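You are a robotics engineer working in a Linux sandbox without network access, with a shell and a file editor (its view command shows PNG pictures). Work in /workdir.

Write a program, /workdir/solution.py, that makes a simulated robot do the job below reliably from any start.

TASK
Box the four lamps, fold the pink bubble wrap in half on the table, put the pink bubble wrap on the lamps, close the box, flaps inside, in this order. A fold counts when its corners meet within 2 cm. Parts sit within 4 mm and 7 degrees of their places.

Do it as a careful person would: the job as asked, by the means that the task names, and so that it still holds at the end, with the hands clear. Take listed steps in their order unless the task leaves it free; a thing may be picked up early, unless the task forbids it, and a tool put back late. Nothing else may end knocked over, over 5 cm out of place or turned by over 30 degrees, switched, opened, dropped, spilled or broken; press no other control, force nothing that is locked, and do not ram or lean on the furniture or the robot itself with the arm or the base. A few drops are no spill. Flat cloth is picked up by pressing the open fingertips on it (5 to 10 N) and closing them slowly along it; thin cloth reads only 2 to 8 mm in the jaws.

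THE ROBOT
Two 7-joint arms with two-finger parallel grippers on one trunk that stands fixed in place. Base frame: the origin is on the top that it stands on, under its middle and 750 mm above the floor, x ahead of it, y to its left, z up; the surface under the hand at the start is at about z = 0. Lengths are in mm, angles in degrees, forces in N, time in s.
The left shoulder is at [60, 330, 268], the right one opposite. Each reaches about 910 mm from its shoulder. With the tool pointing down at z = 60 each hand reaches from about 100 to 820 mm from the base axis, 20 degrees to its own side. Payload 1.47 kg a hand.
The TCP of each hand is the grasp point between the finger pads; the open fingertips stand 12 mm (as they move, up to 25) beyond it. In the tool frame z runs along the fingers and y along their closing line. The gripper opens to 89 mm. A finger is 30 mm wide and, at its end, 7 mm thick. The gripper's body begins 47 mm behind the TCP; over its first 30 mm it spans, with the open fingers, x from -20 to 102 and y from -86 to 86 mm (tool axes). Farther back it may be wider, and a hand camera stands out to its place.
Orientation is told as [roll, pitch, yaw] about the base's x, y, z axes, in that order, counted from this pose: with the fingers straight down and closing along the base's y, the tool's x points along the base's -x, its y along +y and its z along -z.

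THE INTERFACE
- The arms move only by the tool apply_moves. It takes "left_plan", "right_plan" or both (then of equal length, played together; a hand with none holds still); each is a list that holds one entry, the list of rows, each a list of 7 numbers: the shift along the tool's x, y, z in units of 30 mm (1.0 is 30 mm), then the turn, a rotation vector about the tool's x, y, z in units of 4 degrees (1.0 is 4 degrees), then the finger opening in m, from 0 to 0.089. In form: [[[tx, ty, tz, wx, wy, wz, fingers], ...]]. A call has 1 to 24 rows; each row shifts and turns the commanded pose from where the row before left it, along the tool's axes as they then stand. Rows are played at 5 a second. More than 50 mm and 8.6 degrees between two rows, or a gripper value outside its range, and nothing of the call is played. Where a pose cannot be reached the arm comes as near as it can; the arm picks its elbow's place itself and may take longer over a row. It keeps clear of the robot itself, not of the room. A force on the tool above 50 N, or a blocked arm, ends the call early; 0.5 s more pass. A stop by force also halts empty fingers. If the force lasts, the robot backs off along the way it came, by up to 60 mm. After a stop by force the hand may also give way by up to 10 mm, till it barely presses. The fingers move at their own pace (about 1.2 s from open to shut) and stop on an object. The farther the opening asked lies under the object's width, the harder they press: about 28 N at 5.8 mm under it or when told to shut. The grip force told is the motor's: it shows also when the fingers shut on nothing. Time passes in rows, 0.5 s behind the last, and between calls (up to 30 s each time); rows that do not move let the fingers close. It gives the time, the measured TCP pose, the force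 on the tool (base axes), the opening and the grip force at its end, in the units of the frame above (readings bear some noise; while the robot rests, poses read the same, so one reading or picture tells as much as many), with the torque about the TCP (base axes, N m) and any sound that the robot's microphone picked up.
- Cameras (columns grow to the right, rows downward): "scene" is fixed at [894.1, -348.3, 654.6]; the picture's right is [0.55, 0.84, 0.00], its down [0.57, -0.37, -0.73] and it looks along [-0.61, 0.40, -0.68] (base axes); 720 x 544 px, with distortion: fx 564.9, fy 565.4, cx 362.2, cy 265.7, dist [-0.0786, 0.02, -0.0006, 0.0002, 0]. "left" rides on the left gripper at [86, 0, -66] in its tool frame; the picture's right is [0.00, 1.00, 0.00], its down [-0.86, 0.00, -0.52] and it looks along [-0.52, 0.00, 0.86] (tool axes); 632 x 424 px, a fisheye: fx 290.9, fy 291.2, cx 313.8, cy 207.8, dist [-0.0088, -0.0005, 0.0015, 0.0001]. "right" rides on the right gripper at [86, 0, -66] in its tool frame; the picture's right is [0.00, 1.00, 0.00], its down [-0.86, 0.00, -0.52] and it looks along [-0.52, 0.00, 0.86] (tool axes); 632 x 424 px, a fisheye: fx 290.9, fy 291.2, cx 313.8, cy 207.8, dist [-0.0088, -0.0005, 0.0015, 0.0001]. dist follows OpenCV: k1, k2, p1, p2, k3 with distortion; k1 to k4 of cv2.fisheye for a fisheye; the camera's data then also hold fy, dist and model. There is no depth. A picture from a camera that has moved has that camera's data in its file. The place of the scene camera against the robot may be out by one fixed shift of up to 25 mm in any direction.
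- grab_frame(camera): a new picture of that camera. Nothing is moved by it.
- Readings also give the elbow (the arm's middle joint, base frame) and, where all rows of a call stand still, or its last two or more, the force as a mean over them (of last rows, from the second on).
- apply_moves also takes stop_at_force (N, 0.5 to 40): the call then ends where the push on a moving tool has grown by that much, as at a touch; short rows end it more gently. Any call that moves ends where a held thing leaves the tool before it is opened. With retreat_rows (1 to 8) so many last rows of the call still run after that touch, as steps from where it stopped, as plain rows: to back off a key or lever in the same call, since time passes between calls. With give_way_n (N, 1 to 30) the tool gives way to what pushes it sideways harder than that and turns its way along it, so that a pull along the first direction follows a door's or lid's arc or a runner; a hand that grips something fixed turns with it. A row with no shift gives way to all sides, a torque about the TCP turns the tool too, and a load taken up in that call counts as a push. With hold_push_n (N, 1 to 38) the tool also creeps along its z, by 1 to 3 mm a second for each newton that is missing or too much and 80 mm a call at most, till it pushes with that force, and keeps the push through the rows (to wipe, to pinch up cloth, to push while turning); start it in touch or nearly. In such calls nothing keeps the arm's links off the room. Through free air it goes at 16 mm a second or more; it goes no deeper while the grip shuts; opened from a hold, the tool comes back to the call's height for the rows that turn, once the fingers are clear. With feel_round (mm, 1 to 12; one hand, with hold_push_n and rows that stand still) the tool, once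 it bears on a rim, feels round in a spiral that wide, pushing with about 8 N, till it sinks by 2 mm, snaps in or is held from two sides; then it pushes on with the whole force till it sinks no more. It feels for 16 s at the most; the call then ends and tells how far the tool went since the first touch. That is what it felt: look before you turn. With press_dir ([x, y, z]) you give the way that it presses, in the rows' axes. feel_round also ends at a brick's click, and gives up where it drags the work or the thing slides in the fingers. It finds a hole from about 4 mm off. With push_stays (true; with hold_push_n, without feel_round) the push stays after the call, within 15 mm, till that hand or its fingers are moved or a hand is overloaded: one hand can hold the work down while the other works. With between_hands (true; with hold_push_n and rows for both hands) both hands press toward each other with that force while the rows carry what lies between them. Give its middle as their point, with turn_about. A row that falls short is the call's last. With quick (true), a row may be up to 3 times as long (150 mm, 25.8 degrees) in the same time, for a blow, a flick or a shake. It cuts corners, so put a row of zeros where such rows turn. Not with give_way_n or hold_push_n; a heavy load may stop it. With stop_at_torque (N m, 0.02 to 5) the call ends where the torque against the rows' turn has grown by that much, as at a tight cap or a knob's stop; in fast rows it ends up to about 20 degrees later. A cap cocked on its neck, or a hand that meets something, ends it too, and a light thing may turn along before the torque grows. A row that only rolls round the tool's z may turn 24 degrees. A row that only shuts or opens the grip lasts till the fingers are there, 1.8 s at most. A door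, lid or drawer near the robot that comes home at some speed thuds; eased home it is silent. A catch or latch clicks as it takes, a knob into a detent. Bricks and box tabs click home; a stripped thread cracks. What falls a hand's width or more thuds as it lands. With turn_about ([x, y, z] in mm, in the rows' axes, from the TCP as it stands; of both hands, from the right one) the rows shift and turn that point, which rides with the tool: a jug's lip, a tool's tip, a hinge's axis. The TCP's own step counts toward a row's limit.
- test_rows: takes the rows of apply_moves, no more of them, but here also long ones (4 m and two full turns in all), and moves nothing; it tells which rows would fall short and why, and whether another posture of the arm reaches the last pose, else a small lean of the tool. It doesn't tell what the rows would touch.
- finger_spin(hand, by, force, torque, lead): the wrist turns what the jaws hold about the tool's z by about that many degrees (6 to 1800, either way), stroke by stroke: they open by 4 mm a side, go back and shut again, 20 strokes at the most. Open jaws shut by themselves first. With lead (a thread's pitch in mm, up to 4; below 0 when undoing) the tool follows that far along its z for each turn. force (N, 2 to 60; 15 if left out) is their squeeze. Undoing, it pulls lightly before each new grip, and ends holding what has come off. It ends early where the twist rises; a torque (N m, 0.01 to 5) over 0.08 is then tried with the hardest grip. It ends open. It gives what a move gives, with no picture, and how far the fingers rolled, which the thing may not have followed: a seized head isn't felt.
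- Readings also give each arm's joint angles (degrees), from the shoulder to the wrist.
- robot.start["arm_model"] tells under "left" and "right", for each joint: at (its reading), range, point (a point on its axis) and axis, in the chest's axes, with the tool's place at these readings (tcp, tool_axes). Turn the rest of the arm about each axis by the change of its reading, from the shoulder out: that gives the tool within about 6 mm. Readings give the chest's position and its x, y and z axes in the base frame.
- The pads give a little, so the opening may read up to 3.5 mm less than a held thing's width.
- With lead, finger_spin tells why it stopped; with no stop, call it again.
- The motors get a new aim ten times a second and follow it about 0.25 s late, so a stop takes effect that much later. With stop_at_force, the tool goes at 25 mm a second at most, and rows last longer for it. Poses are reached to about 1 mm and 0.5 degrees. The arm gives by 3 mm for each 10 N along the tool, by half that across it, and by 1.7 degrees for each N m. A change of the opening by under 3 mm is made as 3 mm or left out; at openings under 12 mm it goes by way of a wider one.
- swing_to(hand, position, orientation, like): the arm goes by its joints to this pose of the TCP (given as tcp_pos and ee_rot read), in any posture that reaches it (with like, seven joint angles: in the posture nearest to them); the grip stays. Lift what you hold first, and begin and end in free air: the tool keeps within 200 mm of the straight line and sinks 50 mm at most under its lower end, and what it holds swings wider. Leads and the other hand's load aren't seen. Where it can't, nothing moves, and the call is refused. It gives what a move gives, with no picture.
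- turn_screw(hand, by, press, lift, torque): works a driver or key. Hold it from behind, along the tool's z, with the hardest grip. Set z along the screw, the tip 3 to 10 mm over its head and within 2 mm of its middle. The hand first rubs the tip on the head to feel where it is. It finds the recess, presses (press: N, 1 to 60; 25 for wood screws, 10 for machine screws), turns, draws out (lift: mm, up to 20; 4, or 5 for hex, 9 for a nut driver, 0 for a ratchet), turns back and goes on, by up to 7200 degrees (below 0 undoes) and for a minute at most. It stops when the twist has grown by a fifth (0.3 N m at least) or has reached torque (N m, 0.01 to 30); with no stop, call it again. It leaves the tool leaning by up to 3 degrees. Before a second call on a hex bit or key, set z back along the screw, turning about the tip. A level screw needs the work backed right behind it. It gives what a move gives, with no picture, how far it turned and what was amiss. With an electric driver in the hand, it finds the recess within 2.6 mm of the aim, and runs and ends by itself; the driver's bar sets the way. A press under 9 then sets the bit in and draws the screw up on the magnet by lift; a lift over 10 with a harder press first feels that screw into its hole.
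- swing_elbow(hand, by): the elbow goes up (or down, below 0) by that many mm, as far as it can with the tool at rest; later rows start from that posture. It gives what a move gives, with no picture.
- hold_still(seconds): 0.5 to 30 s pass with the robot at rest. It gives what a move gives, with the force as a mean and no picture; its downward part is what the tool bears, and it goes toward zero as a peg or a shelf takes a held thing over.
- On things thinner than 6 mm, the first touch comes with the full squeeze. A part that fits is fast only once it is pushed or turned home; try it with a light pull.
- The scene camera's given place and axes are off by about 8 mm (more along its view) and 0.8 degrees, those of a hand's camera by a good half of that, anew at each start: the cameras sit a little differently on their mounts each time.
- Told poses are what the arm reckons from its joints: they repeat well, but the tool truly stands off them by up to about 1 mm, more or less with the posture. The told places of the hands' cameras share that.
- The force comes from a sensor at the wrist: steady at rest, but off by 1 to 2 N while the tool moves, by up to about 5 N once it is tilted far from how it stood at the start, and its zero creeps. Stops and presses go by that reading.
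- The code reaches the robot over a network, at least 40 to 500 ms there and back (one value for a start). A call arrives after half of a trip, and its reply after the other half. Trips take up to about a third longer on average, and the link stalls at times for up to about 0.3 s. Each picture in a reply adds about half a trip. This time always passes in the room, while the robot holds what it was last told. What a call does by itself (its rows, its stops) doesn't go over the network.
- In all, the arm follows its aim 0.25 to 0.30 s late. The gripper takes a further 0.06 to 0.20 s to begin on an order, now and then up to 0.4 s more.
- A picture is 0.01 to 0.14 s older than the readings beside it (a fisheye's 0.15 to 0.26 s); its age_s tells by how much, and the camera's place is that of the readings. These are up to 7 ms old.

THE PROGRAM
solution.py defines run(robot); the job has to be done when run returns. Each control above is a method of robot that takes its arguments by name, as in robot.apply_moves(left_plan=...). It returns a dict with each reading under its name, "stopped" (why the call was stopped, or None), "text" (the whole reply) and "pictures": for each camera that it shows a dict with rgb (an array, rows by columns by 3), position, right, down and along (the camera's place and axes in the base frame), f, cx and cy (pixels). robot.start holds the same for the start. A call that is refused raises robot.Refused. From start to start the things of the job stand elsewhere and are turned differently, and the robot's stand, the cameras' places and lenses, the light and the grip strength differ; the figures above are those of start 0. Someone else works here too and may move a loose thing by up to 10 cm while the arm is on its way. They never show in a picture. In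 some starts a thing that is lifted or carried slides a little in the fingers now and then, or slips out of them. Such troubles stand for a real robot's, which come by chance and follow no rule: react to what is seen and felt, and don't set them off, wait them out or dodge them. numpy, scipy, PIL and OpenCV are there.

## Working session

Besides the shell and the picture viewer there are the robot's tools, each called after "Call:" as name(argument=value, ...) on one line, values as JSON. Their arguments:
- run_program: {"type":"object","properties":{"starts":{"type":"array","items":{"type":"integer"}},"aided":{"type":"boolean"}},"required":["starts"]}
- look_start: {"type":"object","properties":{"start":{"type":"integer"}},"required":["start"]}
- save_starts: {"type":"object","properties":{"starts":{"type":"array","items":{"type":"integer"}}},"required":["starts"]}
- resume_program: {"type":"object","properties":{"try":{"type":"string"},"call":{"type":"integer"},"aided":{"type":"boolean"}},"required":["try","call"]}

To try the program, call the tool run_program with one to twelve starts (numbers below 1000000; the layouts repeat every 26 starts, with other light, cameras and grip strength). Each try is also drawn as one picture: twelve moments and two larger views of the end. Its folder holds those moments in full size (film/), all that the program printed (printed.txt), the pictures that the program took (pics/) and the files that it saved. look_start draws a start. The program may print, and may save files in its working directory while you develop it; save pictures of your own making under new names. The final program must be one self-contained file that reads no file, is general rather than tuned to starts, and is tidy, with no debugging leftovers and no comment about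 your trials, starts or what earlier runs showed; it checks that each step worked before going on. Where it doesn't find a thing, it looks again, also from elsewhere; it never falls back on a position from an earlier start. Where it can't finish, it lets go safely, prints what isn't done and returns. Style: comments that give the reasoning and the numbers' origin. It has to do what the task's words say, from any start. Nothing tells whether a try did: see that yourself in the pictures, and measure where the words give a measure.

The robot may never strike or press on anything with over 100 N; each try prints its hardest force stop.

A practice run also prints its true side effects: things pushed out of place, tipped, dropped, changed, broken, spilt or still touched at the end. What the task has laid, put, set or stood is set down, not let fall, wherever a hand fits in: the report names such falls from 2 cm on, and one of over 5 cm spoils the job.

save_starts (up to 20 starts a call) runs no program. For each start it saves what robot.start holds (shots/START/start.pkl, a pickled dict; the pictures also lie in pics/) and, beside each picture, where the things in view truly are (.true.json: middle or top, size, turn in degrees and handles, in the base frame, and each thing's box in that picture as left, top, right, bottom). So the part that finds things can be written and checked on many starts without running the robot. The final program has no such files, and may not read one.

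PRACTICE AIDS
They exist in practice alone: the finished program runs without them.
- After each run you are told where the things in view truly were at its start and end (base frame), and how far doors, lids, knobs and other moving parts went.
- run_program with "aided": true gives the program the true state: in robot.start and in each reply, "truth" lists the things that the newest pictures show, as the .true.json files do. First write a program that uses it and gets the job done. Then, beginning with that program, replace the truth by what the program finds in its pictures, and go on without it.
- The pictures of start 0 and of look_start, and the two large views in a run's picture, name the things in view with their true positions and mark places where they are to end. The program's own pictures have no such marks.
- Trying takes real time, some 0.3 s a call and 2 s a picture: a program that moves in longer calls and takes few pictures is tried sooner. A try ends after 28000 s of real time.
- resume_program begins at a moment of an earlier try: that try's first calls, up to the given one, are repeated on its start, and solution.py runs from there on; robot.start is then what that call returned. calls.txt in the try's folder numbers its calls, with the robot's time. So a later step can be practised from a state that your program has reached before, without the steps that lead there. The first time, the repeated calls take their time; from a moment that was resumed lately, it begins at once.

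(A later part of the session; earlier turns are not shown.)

Call:
run_program(starts=[1162,1163,1164,1165,1166,1167,1168,1169,1170,1171,1172,1173], aided=true)

```text
start 1162: the program ran to its end; ended at 618 s after 327 calls; force stops 0; side effects: none; picture: runs/073_start1162/film.png
truly, at the start (base frame, mm): mailer box middle [350.0, -240.0, 30.0], turned -18.0 degrees; long wrapped lamp middle [232.0, 257.0, 21.0], turned -89.0 degrees; short wrapped lamp middle [328.0, 180.0, 21.0], turned -90.0 degrees; long wrapped lamp middle [282.0, 110.0, 21.0], turned -90.0 degrees; long wrapped lamp middle [251.0, 5.0, 21.0], turned -87.0 degrees; pink bubble wrap middle [540.0, 115.0, 2.0], its own corners [[458.0, 270.0, 2.0], [458.0, -40.0, 3.0], [622.0, -40.0, 2.0], [623.0, 270.0, 2.0]], 100% lying open; table top [350.0, 50.0, 0.0], turned -90.0 degrees; lamps top [350.0, -240.0, 45.0], turned -18.0 degrees; mailer box lid middle [405.0, -69.0, 60.0], turned to 180.9 degrees (shut 0.0, open 180.0); mailer box tuck flap middle [433.0, 20.0, 74.0], turned to 68.0 degrees (shut 90.0, open 0.0); mailer box right flap middle [477.0, -278.0, 76.0], turned to 152.1 degrees (shut 0.0, open 180.0); mailer box left flap middle [220.0, -196.0, 58.0], turned to 180.1 degrees (shut 0.0, open 180.0); white weighing tray middle [295.0, 358.0, 13.0], turned -90.0 degrees; marker pen middle [460.0, 470.0, 9.0], turned -70.0 degrees; green pass sticker middle [350.0, 458.0, 1.0], turned -70.0 degrees; green pass sticker middle [300.0, 455.0, 1.0], turned -80.0 degrees
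truly, at the end (base frame, mm): mailer box middle [479.0, -80.0, 30.0], turned 0.0 degrees; long wrapped lamp middle [551.0, -83.0, 24.0], turned 1.0 degrees; short wrapped lamp middle [463.0, -82.0, 24.0], turned -3.0 degrees; long wrapped lamp middle [508.0, -82.0, 24.0], turned -3.0 degrees; long wrapped lamp middle [407.0, -77.0, 24.0], turned 4.0 degrees; pink bubble wrap middle [483.0, -81.0, 49.0], its own corners [[407.0, -148.0, 40.0], [405.0, -160.0, 43.0], [568.0, -139.0, 50.0], [572.0, -150.0, 45.0]], 52% lying open; table top [350.0, 50.0, 0.0], turned -90.0 degrees; lamps top [479.0, -80.0, 45.0], turned 0.0 degrees; mailer box left flap middle [417.0, -77.0, 59.0], turned to 1.0 degrees (shut 0.0, open 180.0); mailer box lid middle [479.0, -78.0, 62.0], turned to 0.4 degrees (shut 0.0, open 180.0); mailer box right flap middle [542.0, -78.0, 59.0], turned to 1.0 degrees (shut 0.0, open 180.0); parcel scale tare button middle [238.0, 591.0, 19.0], slid to -0.0 (shut 0.0, open 2.0); parcel scale middle [345.0, 665.0, 9.0], turned -90.0 degrees; green pass sticker middle [250.0, 451.0, 1.0], turned -90.0 degrees; green pass sticker middle [300.0, 455.0, 1.0], turned -80.0 degrees; sticker sheet middle [300.0, 455.0, 0.0], turned -86.0 degrees
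truly, parts that move: mailer box lid turns from 0 (shut) to 180 (open) degrees: 180.9 at the start, 0.1 to 186.1 on the way, 0.4 at the end; mailer box tuck flap turns from 90 (shut) to 0 (open) degrees: 68 at the start, 0.2 to 87.6 on the way, 87.6 at the end; mailer box right flap turns from 0 (shut) to 180 (open) degrees: 152.1 at the start, -0 to 152.7 on the way, 1 at the end; mailer box left flap turns from 0 (shut) to 180 (open) degrees: 180.1 at the start, -0 to 180.7 on the way, 1 at the end; parcel scale tare button slides from 0 (shut) to 2 (open) mm: -0 at the start, -0 to -0 on the way, -0 at the end
Done.
END wrap top57 dx-2 dy-1 rot+22 gaps 13 13 in box c(4,0) yaw0 (-

start 1163: the program ran to its end; ended at 607 s after 301 calls; force stops 0; side effects: none; picture: runs/073_start1163/film.png
truly, at the start (base frame, mm): mailer box middle [389.0, -183.0, 30.0], turned -36.0 degrees; long wrapped lamp middle [320.0, 247.0, 21.0], turned -91.0 degrees; short wrapped lamp middle [310.0, 180.0, 21.0], turned -88.0 degrees; long wrapped lamp middle [344.0, 110.0, 21.0], turned -85.0 degrees; long wrapped lamp middle [255.0, 21.0, 21.0], turned -77.0 degrees; pink bubble wrap middle [540.0, 115.0, 2.0], its own corners [[458.0, 270.0, 2.0], [458.0, -40.0, 3.0], [622.0, -40.0, 2.0], [623.0, 270.0, 2.0]], 100% lying open; table top [350.0, 50.0, 0.0], turned -90.0 degrees; lamps top [389.0, -183.0, 45.0], turned -36.0 degrees; mailer box lid middle [494.0, -38.0, 53.0], turned to 185.6 degrees (shut 0.0, open 180.0); mailer box right flap middle [499.0, -259.0, 76.0], turned to 152.3 degrees (shut 0.0, open 180.0); mailer box tuck flap middle [549.0, 39.0, 59.0], turned to 68.0 degrees (shut 90.0, open 0.0); mailer box left flap middle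 [280.0, -102.0, 49.0], turned to 194.3 degrees (shut 0.0, open 180.0); white weighing tray middle [295.0, 358.0, 13.0], turned -90.0 degrees; marker pen middle [460.0, 470.0, 9.0], turned -70.0 degrees; green pass sticker middle [350.0, 458.0, 1.0], turned -70.0 degrees; green pass sticker middle [300.0, 455.0, 1.0], turned -80.0 degrees
truly, at the end (base frame, mm): mailer box middle [485.0, -70.0, 30.0], turned -6.0 degrees; long wrapped lamp middle [556.0, -80.0, 24.0], turned -5.0 degrees; short wrapped lamp middle [466.0, -70.0, 24.0], turned -9.0 degrees; long wrapped lamp middle [513.0, -74.0, 24.0], turned -8.0 degrees; long wrapped lamp middle [413.0, -61.0, 24.0], turned -3.0 degrees; pink bubble wrap middle [487.0, -73.0, 49.0], its own corners [[400.0, -127.0, 41.0], [399.0, -142.0, 44.0], [564.0, -145.0, 50.0], [563.0, -153.0, 45.0]], 50% lying open; table top [350.0, 50.0, 0.0], turned -90.0 degrees; lamps top [485.0, -70.0, 45.0], turned -6.0 degrees; mailer box left flap middle [423.0, -61.0, 59.0], turned to 1.0 degrees (shut 0.0, open 180.0); mailer box lid middle [485.0, -68.0, 62.0], turned to 0.3 degrees (shut 0.0, open 180.0); mailer box right flap middle [547.0, -75.0, 59.0], turned to 1.0 degrees (shut 0.0, open 180.0); parcel scale tare button middle [238.0, 591.0, 19.0], slid to -0.0 (shut 0.0, open 2.0); parcel scale middle [345.0, 665.0, 9.0], turned -90.0 degrees; green pass sticker middle [250.0, 451.0, 1.0], turned -90.0 degrees; green pass sticker middle [300.0, 455.0, 1.0], turned -80.0 degrees; sticker sheet middle [300.0, 455.0, 0.0], turned -86.0 degrees
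truly, parts that move: mailer box lid turns from 0 (shut) to 180 (open) degrees: 185.6 at the start, 0.3 to 192.4 on the way, 0.3 at the end; mailer box right flap turns from 0 (shut) to 180 (open) degrees: 152.3 at the start, -0 to 152.9 on the way, 1 at the end; mailer box tuck flap turns from 90 (shut) to 0 (open) degrees: 68 at the start, 45.2 to 87.5 on the way, 87.4 at the end; mailer box left flap turns from 0 (shut) to 180 (open) degrees: 194.3 at the start, -0 to 194.8 on the way, 1 at the end; parcel scale tare button slides from 0 (shut) to 2 (open) mm: -0 at the start, -0 to -0 on the way, -0 at the end
Done.
END wrap top58 dx+0 dy-3 rot+22 gaps 15 9 in box c(2,-2) yaw-3 (

start 1164: the program ran to its end; ended at 569 s after 320 calls; force stops 0; side effects: none; picture: runs/073_start1164/film.png
truly, at the start (base frame, mm): mailer box middle [243.0, -55.0, 30.0], turned -100.0 degrees; long wrapped lamp middle [299.0, 357.0, 21.0], turned -93.0 degrees; short wrapped lamp middle [244.0, 281.0, 21.0], turned -97.0 degrees; long wrapped lamp middle [304.0, 208.0, 21.0], turned -91.0 degrees; long wrapped lamp middle [299.0, 113.0, 21.0], turned -85.0 degrees; pink bubble wrap middle [490.0, 215.0, 2.0], its own corners [[408.0, 370.0, 2.0], [408.0, 60.0, 3.0], [573.0, 60.0, 2.0], [573.0, 370.0, 2.0]], 100% lying open; table top [300.0, 150.0, 0.0], turned -90.0 degrees; lamps top [243.0, -55.0, 45.0], turned -100.0 degrees; mailer box lid middle [421.0, -85.0, 60.0], turned to 180.9 degrees (shut 0.0, open 180.0); mailer box tuck flap middle [513.0, -101.0, 74.0], turned to 68.0 degrees (shut 90.0, open 0.0); mailer box left flap middle [269.0, 80.0, 58.0], turned to 180.1 degrees (shut 0.0, open 180.0); marker pen middle [410.0, 570.0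, 9.0], turned -70.0 degrees; green pass sticker middle [300.0, 558.0, 1.0], turned -70.0 degrees; white weighing tray middle [245.0, 458.0, 13.0], turned -90.0 degrees; green pass sticker middle [250.0, 555.0, 1.0], turned -80.0 degrees; sticker sheet middle [250.0, 555.0, 0.0], turned -86.0 degrees
truly, at the end (base frame, mm): mailer box middle [479.0, 9.0, 30.0], turned 0.0 degrees; long wrapped lamp middle [551.0, 6.0, 24.0], turned 0.0 degrees; short wrapped lamp middle [461.0, 6.0, 24.0], turned -3.0 degrees; long wrapped lamp middle [508.0, 7.0, 24.0], turned -3.0 degrees; long wrapped lamp middle [408.0, 12.0, 24.0], turned 3.0 degrees; pink bubble wrap middle [483.0, 5.0, 49.0], its own corners [[405.0, -57.0, 39.0], [404.0, -75.0, 36.0], [567.0, -65.0, 49.0], [569.0, -60.0, 45.0]], 50% lying open; table top [300.0, 150.0, 0.0], turned -90.0 degrees; lamps top [479.0, 9.0, 45.0], turned 0.0 degrees; mailer box left flap middle [417.0, 11.0, 59.0], turned to 1.0 degrees (shut 0.0, open 180.0); mailer box lid middle [479.0, 11.0, 62.0], turned to 0.2 degrees (shut 0.0, open 180.0); mailer box right flap middle [542.0, 11.0, 59.0], turned to 1.0 degrees (shut 0.0, open 180.0); green pass sticker middle [250.0, 555.0, 1.0], turned -80.0 degrees; sticker sheet middle [250.0, 555.0, 0.0], turned -86.0 degrees; parcel scale tare button middle [188.0, 691.0, 19.0], slid to -0.0 (shut 0.0, open 2.0); green pass sticker middle [300.0, 558.0, 1.0], turned -70.0 degrees; green pass sticker middle [200.0, 551.0, 1.0], turned -90.0 degrees
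truly, parts that move: mailer box lid turns from 0 (shut) to 180 (open) degrees: 180.9 at the start, 0.2 to 185.7 on the way, 0.2 at the end; mailer box tuck flap turns from 90 (shut) to 0 (open) degrees: 68 at the start, 13 to 87.3 on the way, 87.3 at the end; mailer box left flap turns from 0 (shut) to 180 (open) degrees: 180.1 at the start, -0 to 180.6 on the way, 1 at the end; parcel scale tare button slides from 0 (shut) to 2 (open) mm: -0 at the start, -0 to -0 on the way, -0 at the end; mailer box right flap turns from 0 (shut) to 180 (open) degrees: 152.1 at the start, -0 to 152.6 on the way, 1 at the end
Done.
END wrap top57 dx-0 dy-12 rot+13 gaps 18 7 in box c(4,-3) yaw-1

start 1165: the program ran to its end; ended at 607 s after 288 calls; force stops 0; side effects: none; picture: runs/073_start1165/film.png
truly, at the start (base frame, mm): mailer box middle [405.0, -177.0, 30.0], turned -4.0 degrees; long wrapped lamp middle [313.0, 263.0, 21.0], turned -88.0 degrees; short wrapped lamp middle [304.0, 190.0, 21.0], turned -94.0 degrees; long wrapped lamp middle [301.0, 103.0, 21.0], turned -91.0 degrees; long wrapped lamp middle [293.0, 27.0, 21.0], turned -100.0 degrees; pink bubble wrap middle [540.0, 115.0, 2.0], its own corners [[458.0, 270.0, 2.0], [458.0, -40.0, 3.0], [622.0, -40.0, 2.0], [623.0, 270.0, 2.0]], 100% lying open; lamps top [405.0, -177.0, 45.0], turned -4.0 degrees; mailer box tuck flap middle [424.0, 96.0, 74.0], turned to 68.0 degrees (shut 90.0, open 0.0); mailer box lid middle [418.0, 3.0, 60.0], turned to 180.9 degrees (shut 0.0, open 180.0); mailer box left flap middle [268.0, -164.0, 58.0], turned to 180.1 degrees (shut 0.0, open 180.0); mailer box right flap middle [537.0, -184.0, 76.0], turned to 152.1 degrees (shut 0.0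, open 180.0); white weighing tray middle [295.0, 358.0, 13.0], turned -90.0 degrees; green pass sticker middle [350.0, 458.0, 1.0], turned -70.0 degrees; marker pen middle [460.0, 470.0, 9.0], turned -70.0 degrees; green pass sticker middle [300.0, 455.0, 1.0], turned -80.0 degrees; sticker sheet middle [300.0, 455.0, 0.0], turned -86.0 degrees
truly, at the end (base frame, mm): mailer box middle [480.0, -83.0, 30.0], turned 0.0 degrees; long wrapped lamp middle [551.0, -84.0, 24.0], turned 1.0 degrees; short wrapped lamp middle [461.0, -84.0, 24.0], turned -3.0 degrees; long wrapped lamp middle [508.0, -85.0, 24.0], turned -2.0 degrees; long wrapped lamp middle [407.0, -81.0, 24.0], turned 3.0 degrees; pink bubble wrap middle [483.0, -83.0, 49.0], its own corners [[408.0, -152.0, 40.0], [403.0, -162.0, 43.0], [567.0, -143.0, 50.0], [573.0, -151.0, 45.0]], 51% lying open; table top [350.0, 50.0, 0.0], turned -90.0 degrees; lamps top [480.0, -83.0, 45.0], turned 0.0 degrees; mailer box left flap middle [417.0, -81.0, 59.0], turned to 1.0 degrees (shut 0.0, open 180.0); mailer box lid middle [480.0, -81.0, 62.0], turned to 0.4 degrees (shut 0.0, open 180.0); mailer box right flap middle [542.0, -81.0, 59.0], turned to 1.0 degrees (shut 0.0, open 180.0); parcel scale tare button middle [238.0, 591.0, 19.0], slid to -0.0 (shut 0.0, open 2.0); parcel scale middle [345.0, 665.0, 9.0], turned -90.0 degrees; green pass sticker middle [250.0, 451.0, 1.0], turned -90.0 degrees; green pass sticker middle [300.0, 455.0, 1.0], turned -80.0 degrees; sticker sheet middle [300.0, 455.0, 0.0], turned -86.0 degrees
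truly, parts that move: mailer box tuck flap turns from 90 (shut) to 0 (open) degrees: 68 at the start, 7.6 to 87.5 on the way, 87.5 at the end; mailer box lid turns from 0 (shut) to 180 (open) degrees: 180.9 at the start, 0.3 to 185.9 on the way, 0.4 at the end; mailer box left flap turns from 0 (shut) to 180 (open) degrees: 180.1 at the start, -0 to 180.7 on the way, 1 at the end; mailer box right flap turns from 0 (shut) to 180 (open) degrees: 152.1 at the start, -0 to 152.7 on the way, 1 at the end; parcel scale tare button slides from 0 (shut) to 2 (open) mm: -0 at the start, -0 to -0 on the way, -0 at the end
Done.
END wrap top57 dx-4 dy-0 rot+17 gaps 12 11 in box c(3,0) yaw0 (-

start 1166: the program ran to its end; ended at 542 s after 288 calls; force stops 0; side effects: none; picture: runs/073_start1166/film.png
truly, at the start (base frame, mm): mailer box middle [385.0, -196.0, 30.0], turned -95.0 degrees; long wrapped lamp middle [351.0, 259.0, 21.0], turned -84.0 degrees; short wrapped lamp middle [349.0, 186.0, 21.0], turned -89.0 degrees; long wrapped lamp middle [318.0, 110.0, 21.0], turned -87.0 degrees; long wrapped lamp middle [247.0, 6.0, 21.0], turned -68.0 degrees; pink bubble wrap middle [540.0, 115.0, 2.0], its own corners [[458.0, 270.0, 2.0], [458.0, -40.0, 3.0], [622.0, -40.0, 2.0], [623.0, 270.0, 2.0]], 100% lying open; table top [350.0, 50.0, 0.0], turned -90.0 degrees; lamps top [385.0, -196.0, 45.0], turned -95.0 degrees; mailer box left flap middle [399.0, -60.0, 58.0], turned to 180.1 degrees (shut 0.0, open 180.0); mailer box lid middle [564.0, -212.0, 60.0], turned to 180.9 degrees (shut 0.0, open 180.0); mailer box right flap middle [376.0, -329.0, 76.0], turned to 152.1 degrees (shut 0.0, open 180.0); white weighing tray middle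 [295.0, 358.0, 13.0], turned -90.0 degrees; mailer box tuck flap middle [657.0, -219.0, 74.0], turned to 68.0 degrees (shut 90.0, open 0.0); green pass sticker middle [350.0, 458.0, 1.0], turned -70.0 degrees; green pass sticker middle [300.0, 455.0, 1.0], turned -80.0 degrees; sticker sheet middle [300.0, 455.0, 0.0], turned -86.0 degrees
truly, at the end (base frame, mm): mailer box middle [478.0, -81.0, 30.0], turned -1.0 degrees; long wrapped lamp middle [549.0, -82.0, 24.0], turned -1.0 degrees; short wrapped lamp middle [460.0, -82.0, 24.0], turned -2.0 degrees; long wrapped lamp middle [507.0, -83.0, 24.0], turned -4.0 degrees; long wrapped lamp middle [406.0, -77.0, 24.0], turned 3.0 degrees; pink bubble wrap middle [481.0, -89.0, 48.0], its own corners [[402.0, -154.0, 35.0], [400.0, -163.0, 35.0], [564.0, -155.0, 49.0], [567.0, -159.0, 44.0]], 50% lying open; table top [350.0, 50.0, 0.0], turned -90.0 degrees; lamps top [478.0, -81.0, 45.0], turned -1.0 degrees; mailer box left flap middle [415.0, -78.0, 59.0], turned to 1.0 degrees (shut 0.0, open 180.0); mailer box lid middle [478.0, -79.0, 62.0], turned to 0.3 degrees (shut 0.0, open 180.0); mailer box right flap middle [541.0, -79.0, 59.0], turned to 1.0 degrees (shut 0.0, open 180.0); parcel scale tare button middle [238.0, 591.0, 19.0], slid to -0.0 (shut 0.0, open 2.0); parcel scale middle [345.0, 665.0, 9.0], turned -90.0 degrees; green pass sticker middle [250.0, 451.0, 1.0], turned -90.0 degrees; green pass sticker middle [300.0, 455.0, 1.0], turned -80.0 degrees; sticker sheet middle [300.0, 455.0, 0.0], turned -86.0 degrees
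truly, parts that move: mailer box left flap turns from 0 (shut) to 180 (open) degrees: 180.1 at the start, -0 to 180.6 on the way, 1 at the end; mailer box lid turns from 0 (shut) to 180 (open) degrees: 180.9 at the start, 0.3 to 185.6 on the way, 0.3 at the end; mailer box right flap turns from 0 (shut) to 180 (open) degrees: 152.1 at the start, -0 to 152.6 on the way, 1 at the end; mailer box tuck flap turns from 90 (shut) to 0 (open) degrees: 68 at the start, 12 to 87.4 on the way, 87.4 at the end; parcel scale tare button slides from 0 (shut) to 2 (open) mm: -0 at the start, -0 to -0 on the way, -0 at the end
Done.
END wrap top58 dx-2 dy-3 rot+12 gaps 9 7 in box c(3,-7) yaw0 (-7

start 1167: the program ran to its end; ended at 568 s after 288 calls; force stops 0; side effects: none; picture: runs/073_start1167/film.png
truly, at the start (base frame, mm): mailer box middle [335.0, -221.0, 30.0], turned -11.0 degrees; long wrapped lamp middle [295.0, 203.0, 21.0], turned -90.0 degrees; short wrapped lamp middle [350.0, 132.0, 21.0], turned -90.0 degrees; long wrapped lamp middle [278.0, 55.0, 21.0], turned -93.0 degrees; pink bubble wrap middle [540.0, 65.0, 2.0], its own corners [[458.0, 220.0, 2.0], [457.0, -90.0, 3.0], [622.0, -90.0, 2.0], [623.0, 220.0, 2.0]], 100% lying open; lamps top [335.0, -221.0, 45.0], turned -11.0 degrees; mailer box right flap middle [466.0, -244.0, 76.0], turned to 152.1 degrees (shut 0.0, open 180.0); mailer box lid middle [371.0, -44.0, 60.0], turned to 180.9 degrees (shut 0.0, open 180.0); mailer box tuck flap middle [388.0, 48.0, 74.0], turned to 68.0 degrees (shut 90.0, open 0.0); mailer box left flap middle [201.0, -192.0, 58.0], turned to 180.1 degrees (shut 0.0, open 180.0); white weighing tray middle [295.0, 308.0, 13.0], turned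 -90.0 degrees; green pass sticker middle [350.0, 408.0, 1.0], turned -70.0 degrees; green pass sticker middle [300.0, 405.0, 1.0], turned -80.0 degrees; sticker sheet middle [300.0, 405.0, 0.0], turned -86.0 degrees; green pass sticker middle [250.0, 401.0, 1.0], turned -90.0 degrees; marker pen middle [460.0, 420.0, 9.0], turned -70.0 degrees
truly, at the end (base frame, mm): mailer box middle [479.0, -127.0, 30.0], turned 0.0 degrees; long wrapped lamp middle [551.0, -127.0, 24.0], turned 2.0 degrees; short wrapped lamp middle [459.0, -128.0, 24.0], turned -4.0 degrees; long wrapped lamp middle [507.0, -126.0, 24.0], turned -1.0 degrees; long wrapped lamp middle [408.0, -126.0, 24.0], turned 3.0 degrees; pink bubble wrap middle [475.0, -130.0, 49.0], its own corners [[395.0, -198.0, 41.0], [387.0, -196.0, 46.0], [551.0, -195.0, 50.0], [559.0, -208.0, 44.0]], 51% lying open; table top [350.0, 0.0, 0.0], turned -90.0 degrees; lamps top [479.0, -127.0, 45.0], turned 0.0 degrees; mailer box left flap middle [417.0, -124.0, 59.0], turned to 1.0 degrees (shut 0.0, open 180.0); mailer box lid middle [479.0, -125.0, 62.0], turned to 0.2 degrees (shut 0.0, open 180.0); mailer box right flap middle [542.0, -125.0, 59.0], turned to 1.0 degrees (shut 0.0, open 180.0); parcel scale tare button middle [238.0, 541.0, 19.0], slid to -0.0 (shut 0.0, open 2.0); parcel scale middle [345.0, 615.0, 9.0], turned -90.0 degrees; green pass sticker middle [250.0, 401.0, 1.0], turned -90.0 degrees; green pass sticker middle [300.0, 405.0, 1.0], turned -80.0 degrees; sticker sheet middle [300.0, 405.0, 0.0], turned -86.0 degrees
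truly, parts that move: mailer box right flap turns from 0 (shut) to 180 (open) degrees: 152.1 at the start, -0 to 152.7 on the way, 1 at the end; mailer box lid turns from 0 (shut) to 180 (open) degrees: 180.9 at the start, 0.2 to 186.2 on the way, 0.2 at the end; mailer box tuck flap turns from 90 (shut) to 0 (open) degrees: 68 at the start, 16.3 to 87.3 on the way, 87.3 at the end; mailer box left flap turns from 0 (shut) to 180 (open) degrees: 180.1 at the start, -0 to 180.7 on the way, 1 at the end; parcel scale tare button slides from 0 (shut) to 2 (open) mm: -0 at the start, -0 to -0 on the way, -0 at the end
Done.
END wrap top57 dx-8 dy+6 rot+11 gaps 10 16 in box c(-4,-3) yaw-3

start 1168: the program ran to its end; ended at 566 s after 288 calls; force stops 0; side effects: none; picture: runs/073_start1168/film.png
truly, at the start (base frame, mm): mailer box middle [333.0, -185.0, 30.0], turned -94.0 degrees; long wrapped lamp middle [291.0, 263.0, 21.0], turned -88.0 degrees; short wrapped lamp middle [286.0, 175.0, 21.0], turned -91.0 degrees; long wrapped lamp middle [346.0, 112.0, 21.0], turned -93.0 degrees; long wrapped lamp middle [351.0, 9.0, 21.0], turned -119.0 degrees; pink bubble wrap middle [540.0, 115.0, 2.0], its own corners [[458.0, 270.0, 2.0], [458.0, -40.0, 3.0], [622.0, -40.0, 2.0], [622.0, 270.0, 2.0]], 100% lying open; table top [350.0, 50.0, 0.0], turned -90.0 degrees; lamps top [333.0, -185.0, 45.0], turned -94.0 degrees; mailer box left flap middle [345.0, -49.0, 58.0], turned to 180.1 degrees (shut 0.0, open 180.0); mailer box lid middle [513.0, -197.0, 60.0], turned to 180.9 degrees (shut 0.0, open 180.0); white weighing tray middle [295.0, 358.0, 13.0], turned -90.0 degrees; mailer box right flap middle [327.0, -318.0, 76.0],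 turned to 152.1 degrees (shut 0.0, open 180.0); mailer box tuck flap middle [606.0, -203.0, 74.0], turned to 68.0 degrees (shut 90.0, open 0.0); marker pen middle [460.0, 470.0, 9.0], turned -70.0 degrees; green pass sticker middle [350.0, 459.0, 1.0], turned -70.0 degrees; green pass sticker middle [300.0, 455.0, 1.0], turned -80.0 degrees
truly, at the end (base frame, mm): mailer box middle [479.0, -78.0, 30.0], turned -1.0 degrees; long wrapped lamp middle [551.0, -79.0, 24.0], turned 0.0 degrees; short wrapped lamp middle [461.0, -79.0, 24.0], turned -3.0 degrees; long wrapped lamp middle [508.0, -79.0, 24.0], turned -4.0 degrees; long wrapped lamp middle [407.0, -73.0, 24.0], turned 3.0 degrees; pink bubble wrap middle [483.0, -74.0, 49.0], its own corners [[405.0, -141.0, 41.0], [405.0, -154.0, 44.0], [569.0, -133.0, 50.0], [570.0, -143.0, 45.0]], 50% lying open; table top [350.0, 50.0, 0.0], turned -90.0 degrees; lamps top [479.0, -78.0, 45.0], turned -1.0 degrees; mailer box left flap middle [416.0, -75.0, 59.0], turned to 1.0 degrees (shut 0.0, open 180.0); mailer box lid middle [479.0, -76.0, 62.0], turned to 0.1 degrees (shut 0.0, open 180.0); mailer box right flap middle [542.0, -76.0, 59.0], turned to 1.0 degrees (shut 0.0, open 180.0); parcel scale tare button middle [237.0, 591.0, 19.0], slid to -0.0 (shut 0.0, open 2.0); parcel scale middle [345.0, 665.0, 9.0], turned -90.0 degrees; green pass sticker middle [250.0, 451.0, 1.0], turned -90.0 degrees; green pass sticker middle [300.0, 455.0, 1.0], turned -80.0 degrees; sticker sheet middle [300.0, 455.0, 0.0], turned -86.0 degrees
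truly, parts that move: mailer box left flap turns from 0 (shut) to 180 (open) degrees: 180.1 at the start, -0 to 180.4 on the way, 1 at the end; mailer box lid turns from 0 (shut) to 180 (open) degrees: 180.9 at the start, 0.1 to 186 on the way, 0.1 at the end; mailer box right flap turns from 0 (shut) to 180 (open) degrees: 152.1 at the start, -0 to 152.6 on the way, 1 at the end; mailer box tuck flap turns from 90 (shut) to 0 (open) degrees: 68 at the start, 14.6 to 87.2 on the way, 87.2 at the end; parcel scale tare button slides from 0 (shut) to 2 (open) mm: -0 at the start, -0 to -0 on the way, -0 at the end
Done.
END wrap top57 dx+0 dy-2 rot+21 gaps 13 11 in box c(3,4) yaw0 (-

start 1169: the program ran to its end; ended at 543 s after 291 calls; force stops 0; side effects: none; picture: runs/073_start1169/film.png
truly, at the start (base frame, mm): mailer box middle [360.0, -186.0, 30.0], turned -7.0 degrees; long wrapped lamp middle [335.0, 258.0, 21.0], turned -90.0 degrees; short wrapped lamp middle [374.0, 181.0, 21.0], turned -94.0 degrees; long wrapped lamp middle [226.0, 103.0, 21.0], turned -98.0 degrees; long wrapped lamp middle [327.0, -2.0, 21.0], turned 114.0 degrees; pink bubble wrap middle [540.0, 115.0, 2.0], its own corners [[458.0, 270.0, 2.0], [458.0, -40.0, 3.0], [622.0, -40.0, 2.0], [623.0, 270.0, 2.0]], 100% lying open; lamps top [360.0, -186.0, 45.0], turned -7.0 degrees; mailer box lid middle [382.0, -8.0, 60.0], turned to 180.9 degrees (shut 0.0, open 180.0); mailer box tuck flap middle [393.0, 85.0, 74.0], turned to 68.0 degrees (shut 90.0, open 0.0); mailer box right flap middle [492.0, -201.0, 76.0], turned to 152.1 degrees (shut 0.0, open 180.0); mailer box left flap middle [224.0, -167.0, 58.0], turned to 180.1 degrees (shut 0.0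, open 180.0); white weighing tray middle [295.0, 358.0, 13.0], turned -90.0 degrees; green pass sticker middle [350.0, 458.0, 1.0], turned -70.0 degrees; green pass sticker middle [300.0, 455.0, 1.0], turned -80.0 degrees; sticker sheet middle [300.0, 455.0, 0.0], turned -86.0 degrees
truly, at the end (base frame, mm): mailer box middle [479.0, -77.0, 30.0], turned -1.0 degrees; long wrapped lamp middle [550.0, -81.0, 24.0], turned 0.0 degrees; short wrapped lamp middle [461.0, -81.0, 24.0], turned -4.0 degrees; long wrapped lamp middle [508.0, -79.0, 24.0], turned -3.0 degrees; long wrapped lamp middle [408.0, -75.0, 24.0], turned -179.0 degrees; pink bubble wrap middle [481.0, -79.0, 49.0], its own corners [[404.0, -144.0, 41.0], [400.0, -157.0, 44.0], [564.0, -145.0, 50.0], [569.0, -146.0, 45.0]], 50% lying open; table top [350.0, 50.0, 0.0], turned -90.0 degrees; lamps top [479.0, -77.0, 45.0], turned -1.0 degrees; mailer box left flap middle [416.0, -74.0, 59.0], turned to 1.0 degrees (shut 0.0, open 180.0); mailer box lid middle [479.0, -75.0, 62.0], turned to 0.3 degrees (shut 0.0, open 180.0); mailer box right flap middle [542.0, -76.0, 59.0], turned to 1.0 degrees (shut 0.0, open 180.0); parcel scale tare button middle [238.0, 591.0, 19.0], slid to -0.0 (shut 0.0, open 2.0); parcel scale middle [345.0, 665.0, 9.0], turned -90.0 degrees; green pass sticker middle [250.0, 451.0, 1.0], turned -90.0 degrees; green pass sticker middle [300.0, 455.0, 1.0], turned -80.0 degrees; sticker sheet middle [300.0, 455.0, 0.0], turned -86.0 degrees
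truly, parts that move: mailer box lid turns from 0 (shut) to 180 (open) degrees: 180.9 at the start, 0.2 to 184.9 on the way, 0.3 at the end; mailer box tuck flap turns from 90 (shut) to 0 (open) degrees: 68 at the start, 2.7 to 87.4 on the way, 87.4 at the end; mailer box right flap turns from 0 (shut) to 180 (open) degrees: 152.1 at the start, -0 to 152.7 on the way, 1 at the end; mailer box left flap turns from 0 (shut) to 180 (open) degrees: 180.1 at the start, -0 to 180.6 on the way, 1 at the end; parcel scale tare button slides from 0 (shut) to 2 (open) mm: -0 at the start, -0 to -0 on the way, -0 at the end
Done.
END wrap top58 dx-4 dy-6 rot+13 gaps 14 7 in box c(2,-1) yaw0 (-

start 1170: the program ran to its end; ended at 529 s after 288 calls; force stops 0; side effects: none; picture: runs/073_start1170/film.png
truly, at the start (base frame, mm): mailer box middle [399.0, -199.0, 30.0], turned -13.0 degrees; long wrapped lamp middle [286.0, 256.0, 21.0], turned -87.0 degrees; short wrapped lamp middle [324.0, 176.0, 21.0], turned -92.0 degrees; long wrapped lamp middle [296.0, 108.0, 21.0], turned -88.0 degrees; long wrapped lamp middle [316.0, -1.0, 21.0], turned -100.0 degrees; pink bubble wrap middle [540.0, 115.0, 2.0], its own corners [[458.0, 270.0, 2.0], [458.0, -40.0, 3.0], [622.0, -40.0, 2.0], [622.0, 270.0, 2.0]], 100% lying open; table top [350.0, 50.0, 0.0], turned -90.0 degrees; lamps top [399.0, -199.0, 45.0], turned -13.0 degrees; mailer box lid middle [440.0, -23.0, 60.0], turned to 180.9 degrees (shut 0.0, open 180.0); mailer box tuck flap middle [460.0, 68.0, 74.0], turned to 68.0 degrees (shut 90.0, open 0.0); mailer box left flap middle [266.0, -165.0, 58.0], turned to 180.1 degrees (shut 0.0, open 180.0); mailer box right flap middle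 [529.0, -226.0, 76.0], turned to 152.1 degrees (shut 0.0, open 180.0); white weighing tray middle [295.0, 358.0, 13.0], turned -90.0 degrees; green pass sticker middle [350.0, 459.0, 1.0], turned -70.0 degrees; marker pen middle [460.0, 470.0, 9.0], turned -70.0 degrees; green pass sticker middle [300.0, 455.0, 1.0], turned -80.0 degrees
truly, at the end (base frame, mm): mailer box middle [480.0, -88.0, 30.0], turned -1.0 degrees; long wrapped lamp middle [552.0, -92.0, 24.0], turned -2.0 degrees; short wrapped lamp middle [461.0, -89.0, 24.0], turned -4.0 degrees; long wrapped lamp middle [509.0, -90.0, 24.0], turned -5.0 degrees; long wrapped lamp middle [408.0, -84.0, 24.0], turned 2.0 degrees; pink bubble wrap middle [484.0, -94.0, 49.0], its own corners [[404.0, -151.0, 38.0], [403.0, -172.0, 29.0], [566.0, -167.0, 49.0], [569.0, -161.0, 44.0]], 51% lying open; table top [350.0, 50.0, 0.0], turned -90.0 degrees; lamps top [480.0, -88.0, 45.0], turned -1.0 degrees; mailer box left flap middle [418.0, -84.0, 59.0], turned to 1.0 degrees (shut 0.0, open 180.0); mailer box lid middle [480.0, -86.0, 62.0], turned to 0.4 degrees (shut 0.0, open 180.0); mailer box right flap middle [543.0, -87.0, 59.0], turned to 1.0 degrees (shut 0.0, open 180.0); parcel scale tare button middle [237.0, 591.0, 19.0], slid to -0.0 (shut 0.0, open 2.0); parcel scale middle [345.0, 665.0, 9.0], turned -90.0 degrees; green pass sticker middle [250.0, 451.0, 1.0], turned -90.0 degrees; green pass sticker middle [300.0, 455.0, 1.0], turned -80.0 degrees; sticker sheet middle [300.0, 455.0, 0.0], turned -86.0 degrees
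truly, parts that move: mailer box lid turns from 0 (shut) to 180 (open) degrees: 180.9 at the start, 0.4 to 186.1 on the way, 0.4 at the end; mailer box tuck flap turns from 90 (shut) to 0 (open) degrees: 68 at the start, 38.3 to 87.5 on the way, 87.5 at the end; mailer box left flap turns from 0 (shut) to 180 (open) degrees: 180.1 at the start, -0 to 180.6 on the way, 1 at the end; mailer box right flap turns from 0 (shut) to 180 (open) degrees: 152.1 at the start, -0 to 152.6 on the way, 1 at the end; parcel scale tare button slides from 0 (shut) to 2 (open) mm: -0 at the start, -0 to -0 on the way, -0 at the end
Done.
END wrap top58 dx-1 dy-14 rot+15 gaps 23 8 in box c(4,-5) yaw-2

start 1171: the program ran to its end; ended at 544 s after 288 calls; force stops 0; side effects: none; picture: runs/073_start1171/film.png
truly, at the start (base frame, mm): mailer box middle [389.0, -263.0, 30.0], turned -8.0 degrees; long wrapped lamp middle [263.0, 154.0, 21.0], turned -87.0 degrees; short wrapped lamp middle [336.0, 76.0, 21.0], turned -94.0 degrees; long wrapped lamp middle [262.0, 11.0, 21.0], turned -88.0 degrees; long wrapped lamp middle [237.0, -84.0, 21.0], turned -83.0 degrees; pink bubble wrap middle [540.0, 15.0, 2.0], its own corners [[458.0, 170.0, 2.0], [457.0, -140.0, 3.0], [622.0, -140.0, 2.0], [623.0, 170.0, 2.0]], 100% lying open; table top [350.0, -50.0, 0.0], turned -90.0 degrees; lamps top [389.0, -263.0, 45.0], turned -8.0 degrees; mailer box right flap middle [521.0, -279.0, 76.0], turned to 152.1 degrees (shut 0.0, open 180.0); mailer box tuck flap middle [428.0, 8.0, 74.0], turned to 68.0 degrees (shut 90.0, open 0.0); mailer box left flap middle [254.0, -241.0, 58.0], turned to 180.1 degrees (shut 0.0, open 180.0); mailer box lid middle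 [415.0, -85.0, 60.0], turned to 180.9 degrees (shut 0.0, open 180.0); white weighing tray middle [295.0, 258.0, 13.0], turned -90.0 degrees; green pass sticker middle [350.0, 358.0, 1.0], turned -70.0 degrees; green pass sticker middle [300.0, 355.0, 1.0], turned -80.0 degrees; sticker sheet middle [300.0, 355.0, 0.0], turned -86.0 degrees
truly, at the end (base frame, mm): mailer box middle [479.0, -177.0, 30.0], turned -1.0 degrees; long wrapped lamp middle [551.0, -180.0, 24.0], turned -1.0 degrees; short wrapped lamp middle [463.0, -178.0, 24.0], turned -4.0 degrees; long wrapped lamp middle [508.0, -179.0, 24.0], turned -5.0 degrees; long wrapped lamp middle [407.0, -173.0, 24.0], turned 3.0 degrees; pink bubble wrap middle [485.0, -182.0, 48.0], its own corners [[408.0, -245.0, 37.0], [403.0, -260.0, 34.0], [567.0, -252.0, 49.0], [573.0, -247.0, 45.0]], 52% lying open; table top [350.0, -50.0, 0.0], turned -90.0 degrees; lamps top [479.0, -177.0, 45.0], turned -1.0 degrees; mailer box left flap middle [416.0, -174.0, 59.0], turned to 1.0 degrees (shut 0.0, open 180.0); mailer box lid middle [479.0, -175.0, 62.0], turned to 0.4 degrees (shut 0.0, open 180.0); mailer box right flap middle [542.0, -176.0, 59.0], turned to 1.0 degrees (shut 0.0, open 180.0); parcel scale tare button middle [238.0, 491.0, 19.0], slid to -0.0 (shut 0.0, open 2.0); parcel scale middle [345.0, 565.0, 9.0], turned -90.0 degrees; green pass sticker middle [250.0, 351.0, 1.0], turned -90.0 degrees; green pass sticker middle [300.0, 355.0, 1.0], turned -80.0 degrees; sticker sheet middle [300.0, 355.0, 0.0], turned -86.0 degrees
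truly, parts that move: mailer box right flap turns from 0 (shut) to 180 (open) degrees: 152.1 at the start, -0 to 152.7 on the way, 1 at the end; mailer box tuck flap turns from 90 (shut) to 0 (open) degrees: 68 at the start, 7.1 to 87.5 on the way, 87.5 at the end; mailer box left flap turns from 0 (shut) to 180 (open) degrees: 180.1 at the start, -0 to 180.6 on the way, 1 at the end; mailer box lid turns from 0 (shut) to 180 (open) degrees: 180.9 at the start, 0.3 to 185.5 on the way, 0.4 at the end; parcel scale tare button slides from 0 (shut) to 2 (open) mm: -0 at the start, -0 to -0 on the way, -0 at the end
Done.
END wrap top57 dx-4 dy-10 rot+10 gaps 16 9 in box c(6,-4) yaw0 (

start 1172: the program ran to its end; ended at 517 s after 282 calls; force stops 0; side effects: none; picture: runs/073_start1172/film.png
truly, at the start (base frame, mm): mailer box middle [512.0, -207.0, 30.0], turned -43.0 degrees; long wrapped lamp middle [342.0, 256.0, 21.0], turned -93.0 degrees; short wrapped lamp middle [299.0, 182.0, 21.0], turned -95.0 degrees; long wrapped lamp middle [258.0, 113.0, 21.0], turned -86.0 degrees; long wrapped lamp middle [370.0, 35.0, 21.0], turned -82.0 degrees; pink bubble wrap middle [540.0, 115.0, 2.0], its own corners [[458.0, 270.0, 2.0], [458.0, -40.0, 3.0], [622.0, -40.0, 2.0], [623.0, 270.0, 2.0]], 100% lying open; table top [350.0, 50.0, 0.0], turned -90.0 degrees; lamps top [512.0, -207.0, 45.0], turned -43.0 degrees; mailer box left flap middle [414.0, -112.0, 58.0], turned to 180.1 degrees (shut 0.0, open 180.0); mailer box lid middle [635.0, -76.0, 60.0], turned to 180.9 degrees (shut 0.0, open 180.0); mailer box right flap middle [611.0, -296.0, 76.0], turned to 152.1 degrees (shut 0.0, open 180.0); white weighing tray middle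 [295.0, 358.0, 13.0], turned -90.0 degrees; mailer box tuck flap middle [699.0, -7.0, 74.0], turned to 68.0 degrees (shut 90.0, open 0.0); green pass sticker middle [350.0, 458.0, 1.0], turned -70.0 degrees; marker pen middle [460.0, 470.0, 9.0], turned -70.0 degrees; green pass sticker middle [300.0, 455.0, 1.0], turned -80.0 degrees
truly, at the end (base frame, mm): mailer box middle [481.0, -75.0, 30.0], turned 0.0 degrees; long wrapped lamp middle [552.0, -77.0, 24.0], turned 1.0 degrees; short wrapped lamp middle [462.0, -78.0, 24.0], turned -3.0 degrees; long wrapped lamp middle [509.0, -76.0, 24.0], turned -2.0 degrees; long wrapped lamp middle [409.0, -76.0, 24.0], turned 3.0 degrees; pink bubble wrap middle [479.0, -74.0, 49.0], its own corners [[398.0, -143.0, 42.0], [399.0, -153.0, 45.0], [563.0, -137.0, 50.0], [563.0, -147.0, 45.0]], 50% lying open; table top [350.0, 50.0, 0.0], turned -90.0 degrees; lamps top [481.0, -75.0, 45.0], turned 0.0 degrees; mailer box left flap middle [418.0, -72.0, 59.0], turned to 1.0 degrees (shut 0.0, open 180.0); mailer box lid middle [481.0, -73.0, 62.0], turned to 0.4 degrees (shut 0.0, open 180.0); mailer box right flap middle [544.0, -73.0, 59.0], turned to 1.0 degrees (shut 0.0, open 180.0); parcel scale tare button middle [238.0, 591.0, 19.0], slid to -0.0 (shut 0.0, open 2.0); parcel scale middle [345.0, 665.0, 9.0], turned -90.0 degrees; green pass sticker middle [250.0, 451.0, 1.0], turned -90.0 degrees; green pass sticker middle [300.0, 455.0, 1.0], turned -80.0 degrees; sticker sheet middle [300.0, 455.0, 0.0], turned -86.0 degrees
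truly, parts that move: mailer box left flap turns from 0 (shut) to 180 (open) degrees: 180.1 at the start, -0 to 180.6 on the way, 1 at the end; mailer box lid turns from 0 (shut) to 180 (open) degrees: 180.9 at the start, 0.4 to 186.7 on the way, 0.4 at the end; mailer box right flap turns from 0 (shut) to 180 (open) degrees: 152.1 at the start, -0 to 152.6 on the way, 1 at the end; mailer box tuck flap turns from 90 (shut) to 0 (open) degrees: 68 at the start, 18.3 to 87.5 on the way, 87.5 at the end; parcel scale tare button slides from 0 (shut) to 2 (open) mm: -0 at the start, -0 to -0 on the way, -0 at the end
Done.
END wrap top57 dx+0 dy+0 rot+18 gaps 10 11 in box c(-2,0) yaw-1

start 1173: the program ran to its end; ended at 583 s after 303 calls; force stops 0; side effects: none; picture: runs/073_start1173/film.png
truly, at the start (base frame, mm): mailer box middle [251.0, -189.0, 30.0], turned -74.0 degrees; long wrapped lamp middle [271.0, 253.0, 21.0], turned 85.0 degrees; short wrapped lamp middle [384.0, 180.0, 21.0], turned -91.0 degrees; long wrapped lamp middle [309.0, 111.0, 21.0], turned -95.0 degrees; long wrapped lamp middle [367.0, 4.0, 21.0], turned -78.0 degrees; pink bubble wrap middle [537.0, 158.0, 2.0], its own corners [[455.0, 313.0, 2.0], [455.0, 3.0, 3.0], [619.0, 3.0, 2.0], [620.0, 313.0, 2.0]], 100% lying open; table top [350.0, 50.0, 0.0], turned -90.0 degrees; lamps top [251.0, -189.0, 45.0], turned -74.0 degrees; mailer box tuck flap middle [513.0, -112.0, 75.0], turned to 68.0 degrees (shut 90.0, open 0.0); mailer box lid middle [424.0, -139.0, 61.0], turned to 180.4 degrees (shut 0.0, open 180.0); white weighing tray middle [295.0, 358.0, 13.0], turned -90.0 degrees; marker pen middle [460.0, 470.0, 9.0], turned -70.0 degrees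; green pass sticker middle [350.0, 458.0, 1.0], turned -70.0 degrees; mailer box left flap middle [215.0, -56.0, 58.0], turned to 180.1 degrees (shut 0.0, open 180.0); green pass sticker middle [300.0, 455.0, 1.0], turned -80.0 degrees; sticker sheet middle [300.0, 455.0, 0.0], turned -86.0 degrees
truly, at the end (base frame, mm): mailer box middle [480.0, -81.0, 30.0], turned 0.0 degrees; long wrapped lamp middle [553.0, -83.0, 24.0], turned -179.0 degrees; short wrapped lamp middle [462.0, -85.0, 24.0], turned -3.0 degrees; long wrapped lamp middle [509.0, -81.0, 24.0], turned -2.0 degrees; long wrapped lamp middle [408.0, -77.0, 24.0], turned 3.0 degrees; pink bubble wrap middle [483.0, -84.0, 49.0], its own corners [[403.0, -149.0, 40.0], [405.0, -162.0, 43.0], [569.0, -142.0, 49.0], [568.0, -154.0, 43.0]], 48% lying open; table top [350.0, 50.0, 0.0], turned -90.0 degrees; lamps top [480.0, -81.0, 45.0], turned 0.0 degrees; mailer box left flap middle [418.0, -78.0, 59.0], turned to 1.0 degrees (shut 0.0, open 180.0); mailer box lid middle [480.0, -79.0, 62.0], turned to 0.5 degrees (shut 0.0, open 180.0); mailer box right flap middle [543.0, -79.0, 59.0], turned to 1.0 degrees (shut 0.0, open 180.0); mailer box tuck flap middle [479.0, -168.0, 47.0], turned to 87.6 degrees (shut 90.0, open 0.0); parcel scale tare button middle [238.0, 591.0, 19.0], slid to -0.0 (shut 0.0, open 2.0); parcel scale middle [345.0, 665.0, 9.0], turned -90.0 degrees; green pass sticker middle [250.0, 451.0, 1.0], turned -90.0 degrees; green pass sticker middle [300.0, 455.0, 1.0], turned -80.0 degrees
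truly, parts that move: mailer box tuck flap turns from 90 (shut) to 0 (open) degrees: 68 at the start, 6.6 to 87.7 on the way, 87.6 at the end; mailer box lid turns from 0 (shut) to 180 (open) degrees: 180.4 at the start, 0.3 to 186.7 on the way, 0.5 at the end; mailer box left flap turns from 0 (shut) to 180 (open) degrees: 180.1 at the start, -0 to 180.6 on the way, 1 at the end; parcel scale tare button slides from 0 (shut) to 2 (open) mm: -0 at the start, -0 to -0 on the way, -0 at the end; mailer box right flap turns from 0 (shut) to 180 (open) degrees: 152 at the start, -0 to 152.6 on the way, 1 at the end
Done.
END wrap top57 dx+1 dy+0 rot+24 gaps 13 13 in box c(3,-3) yaw-1
```

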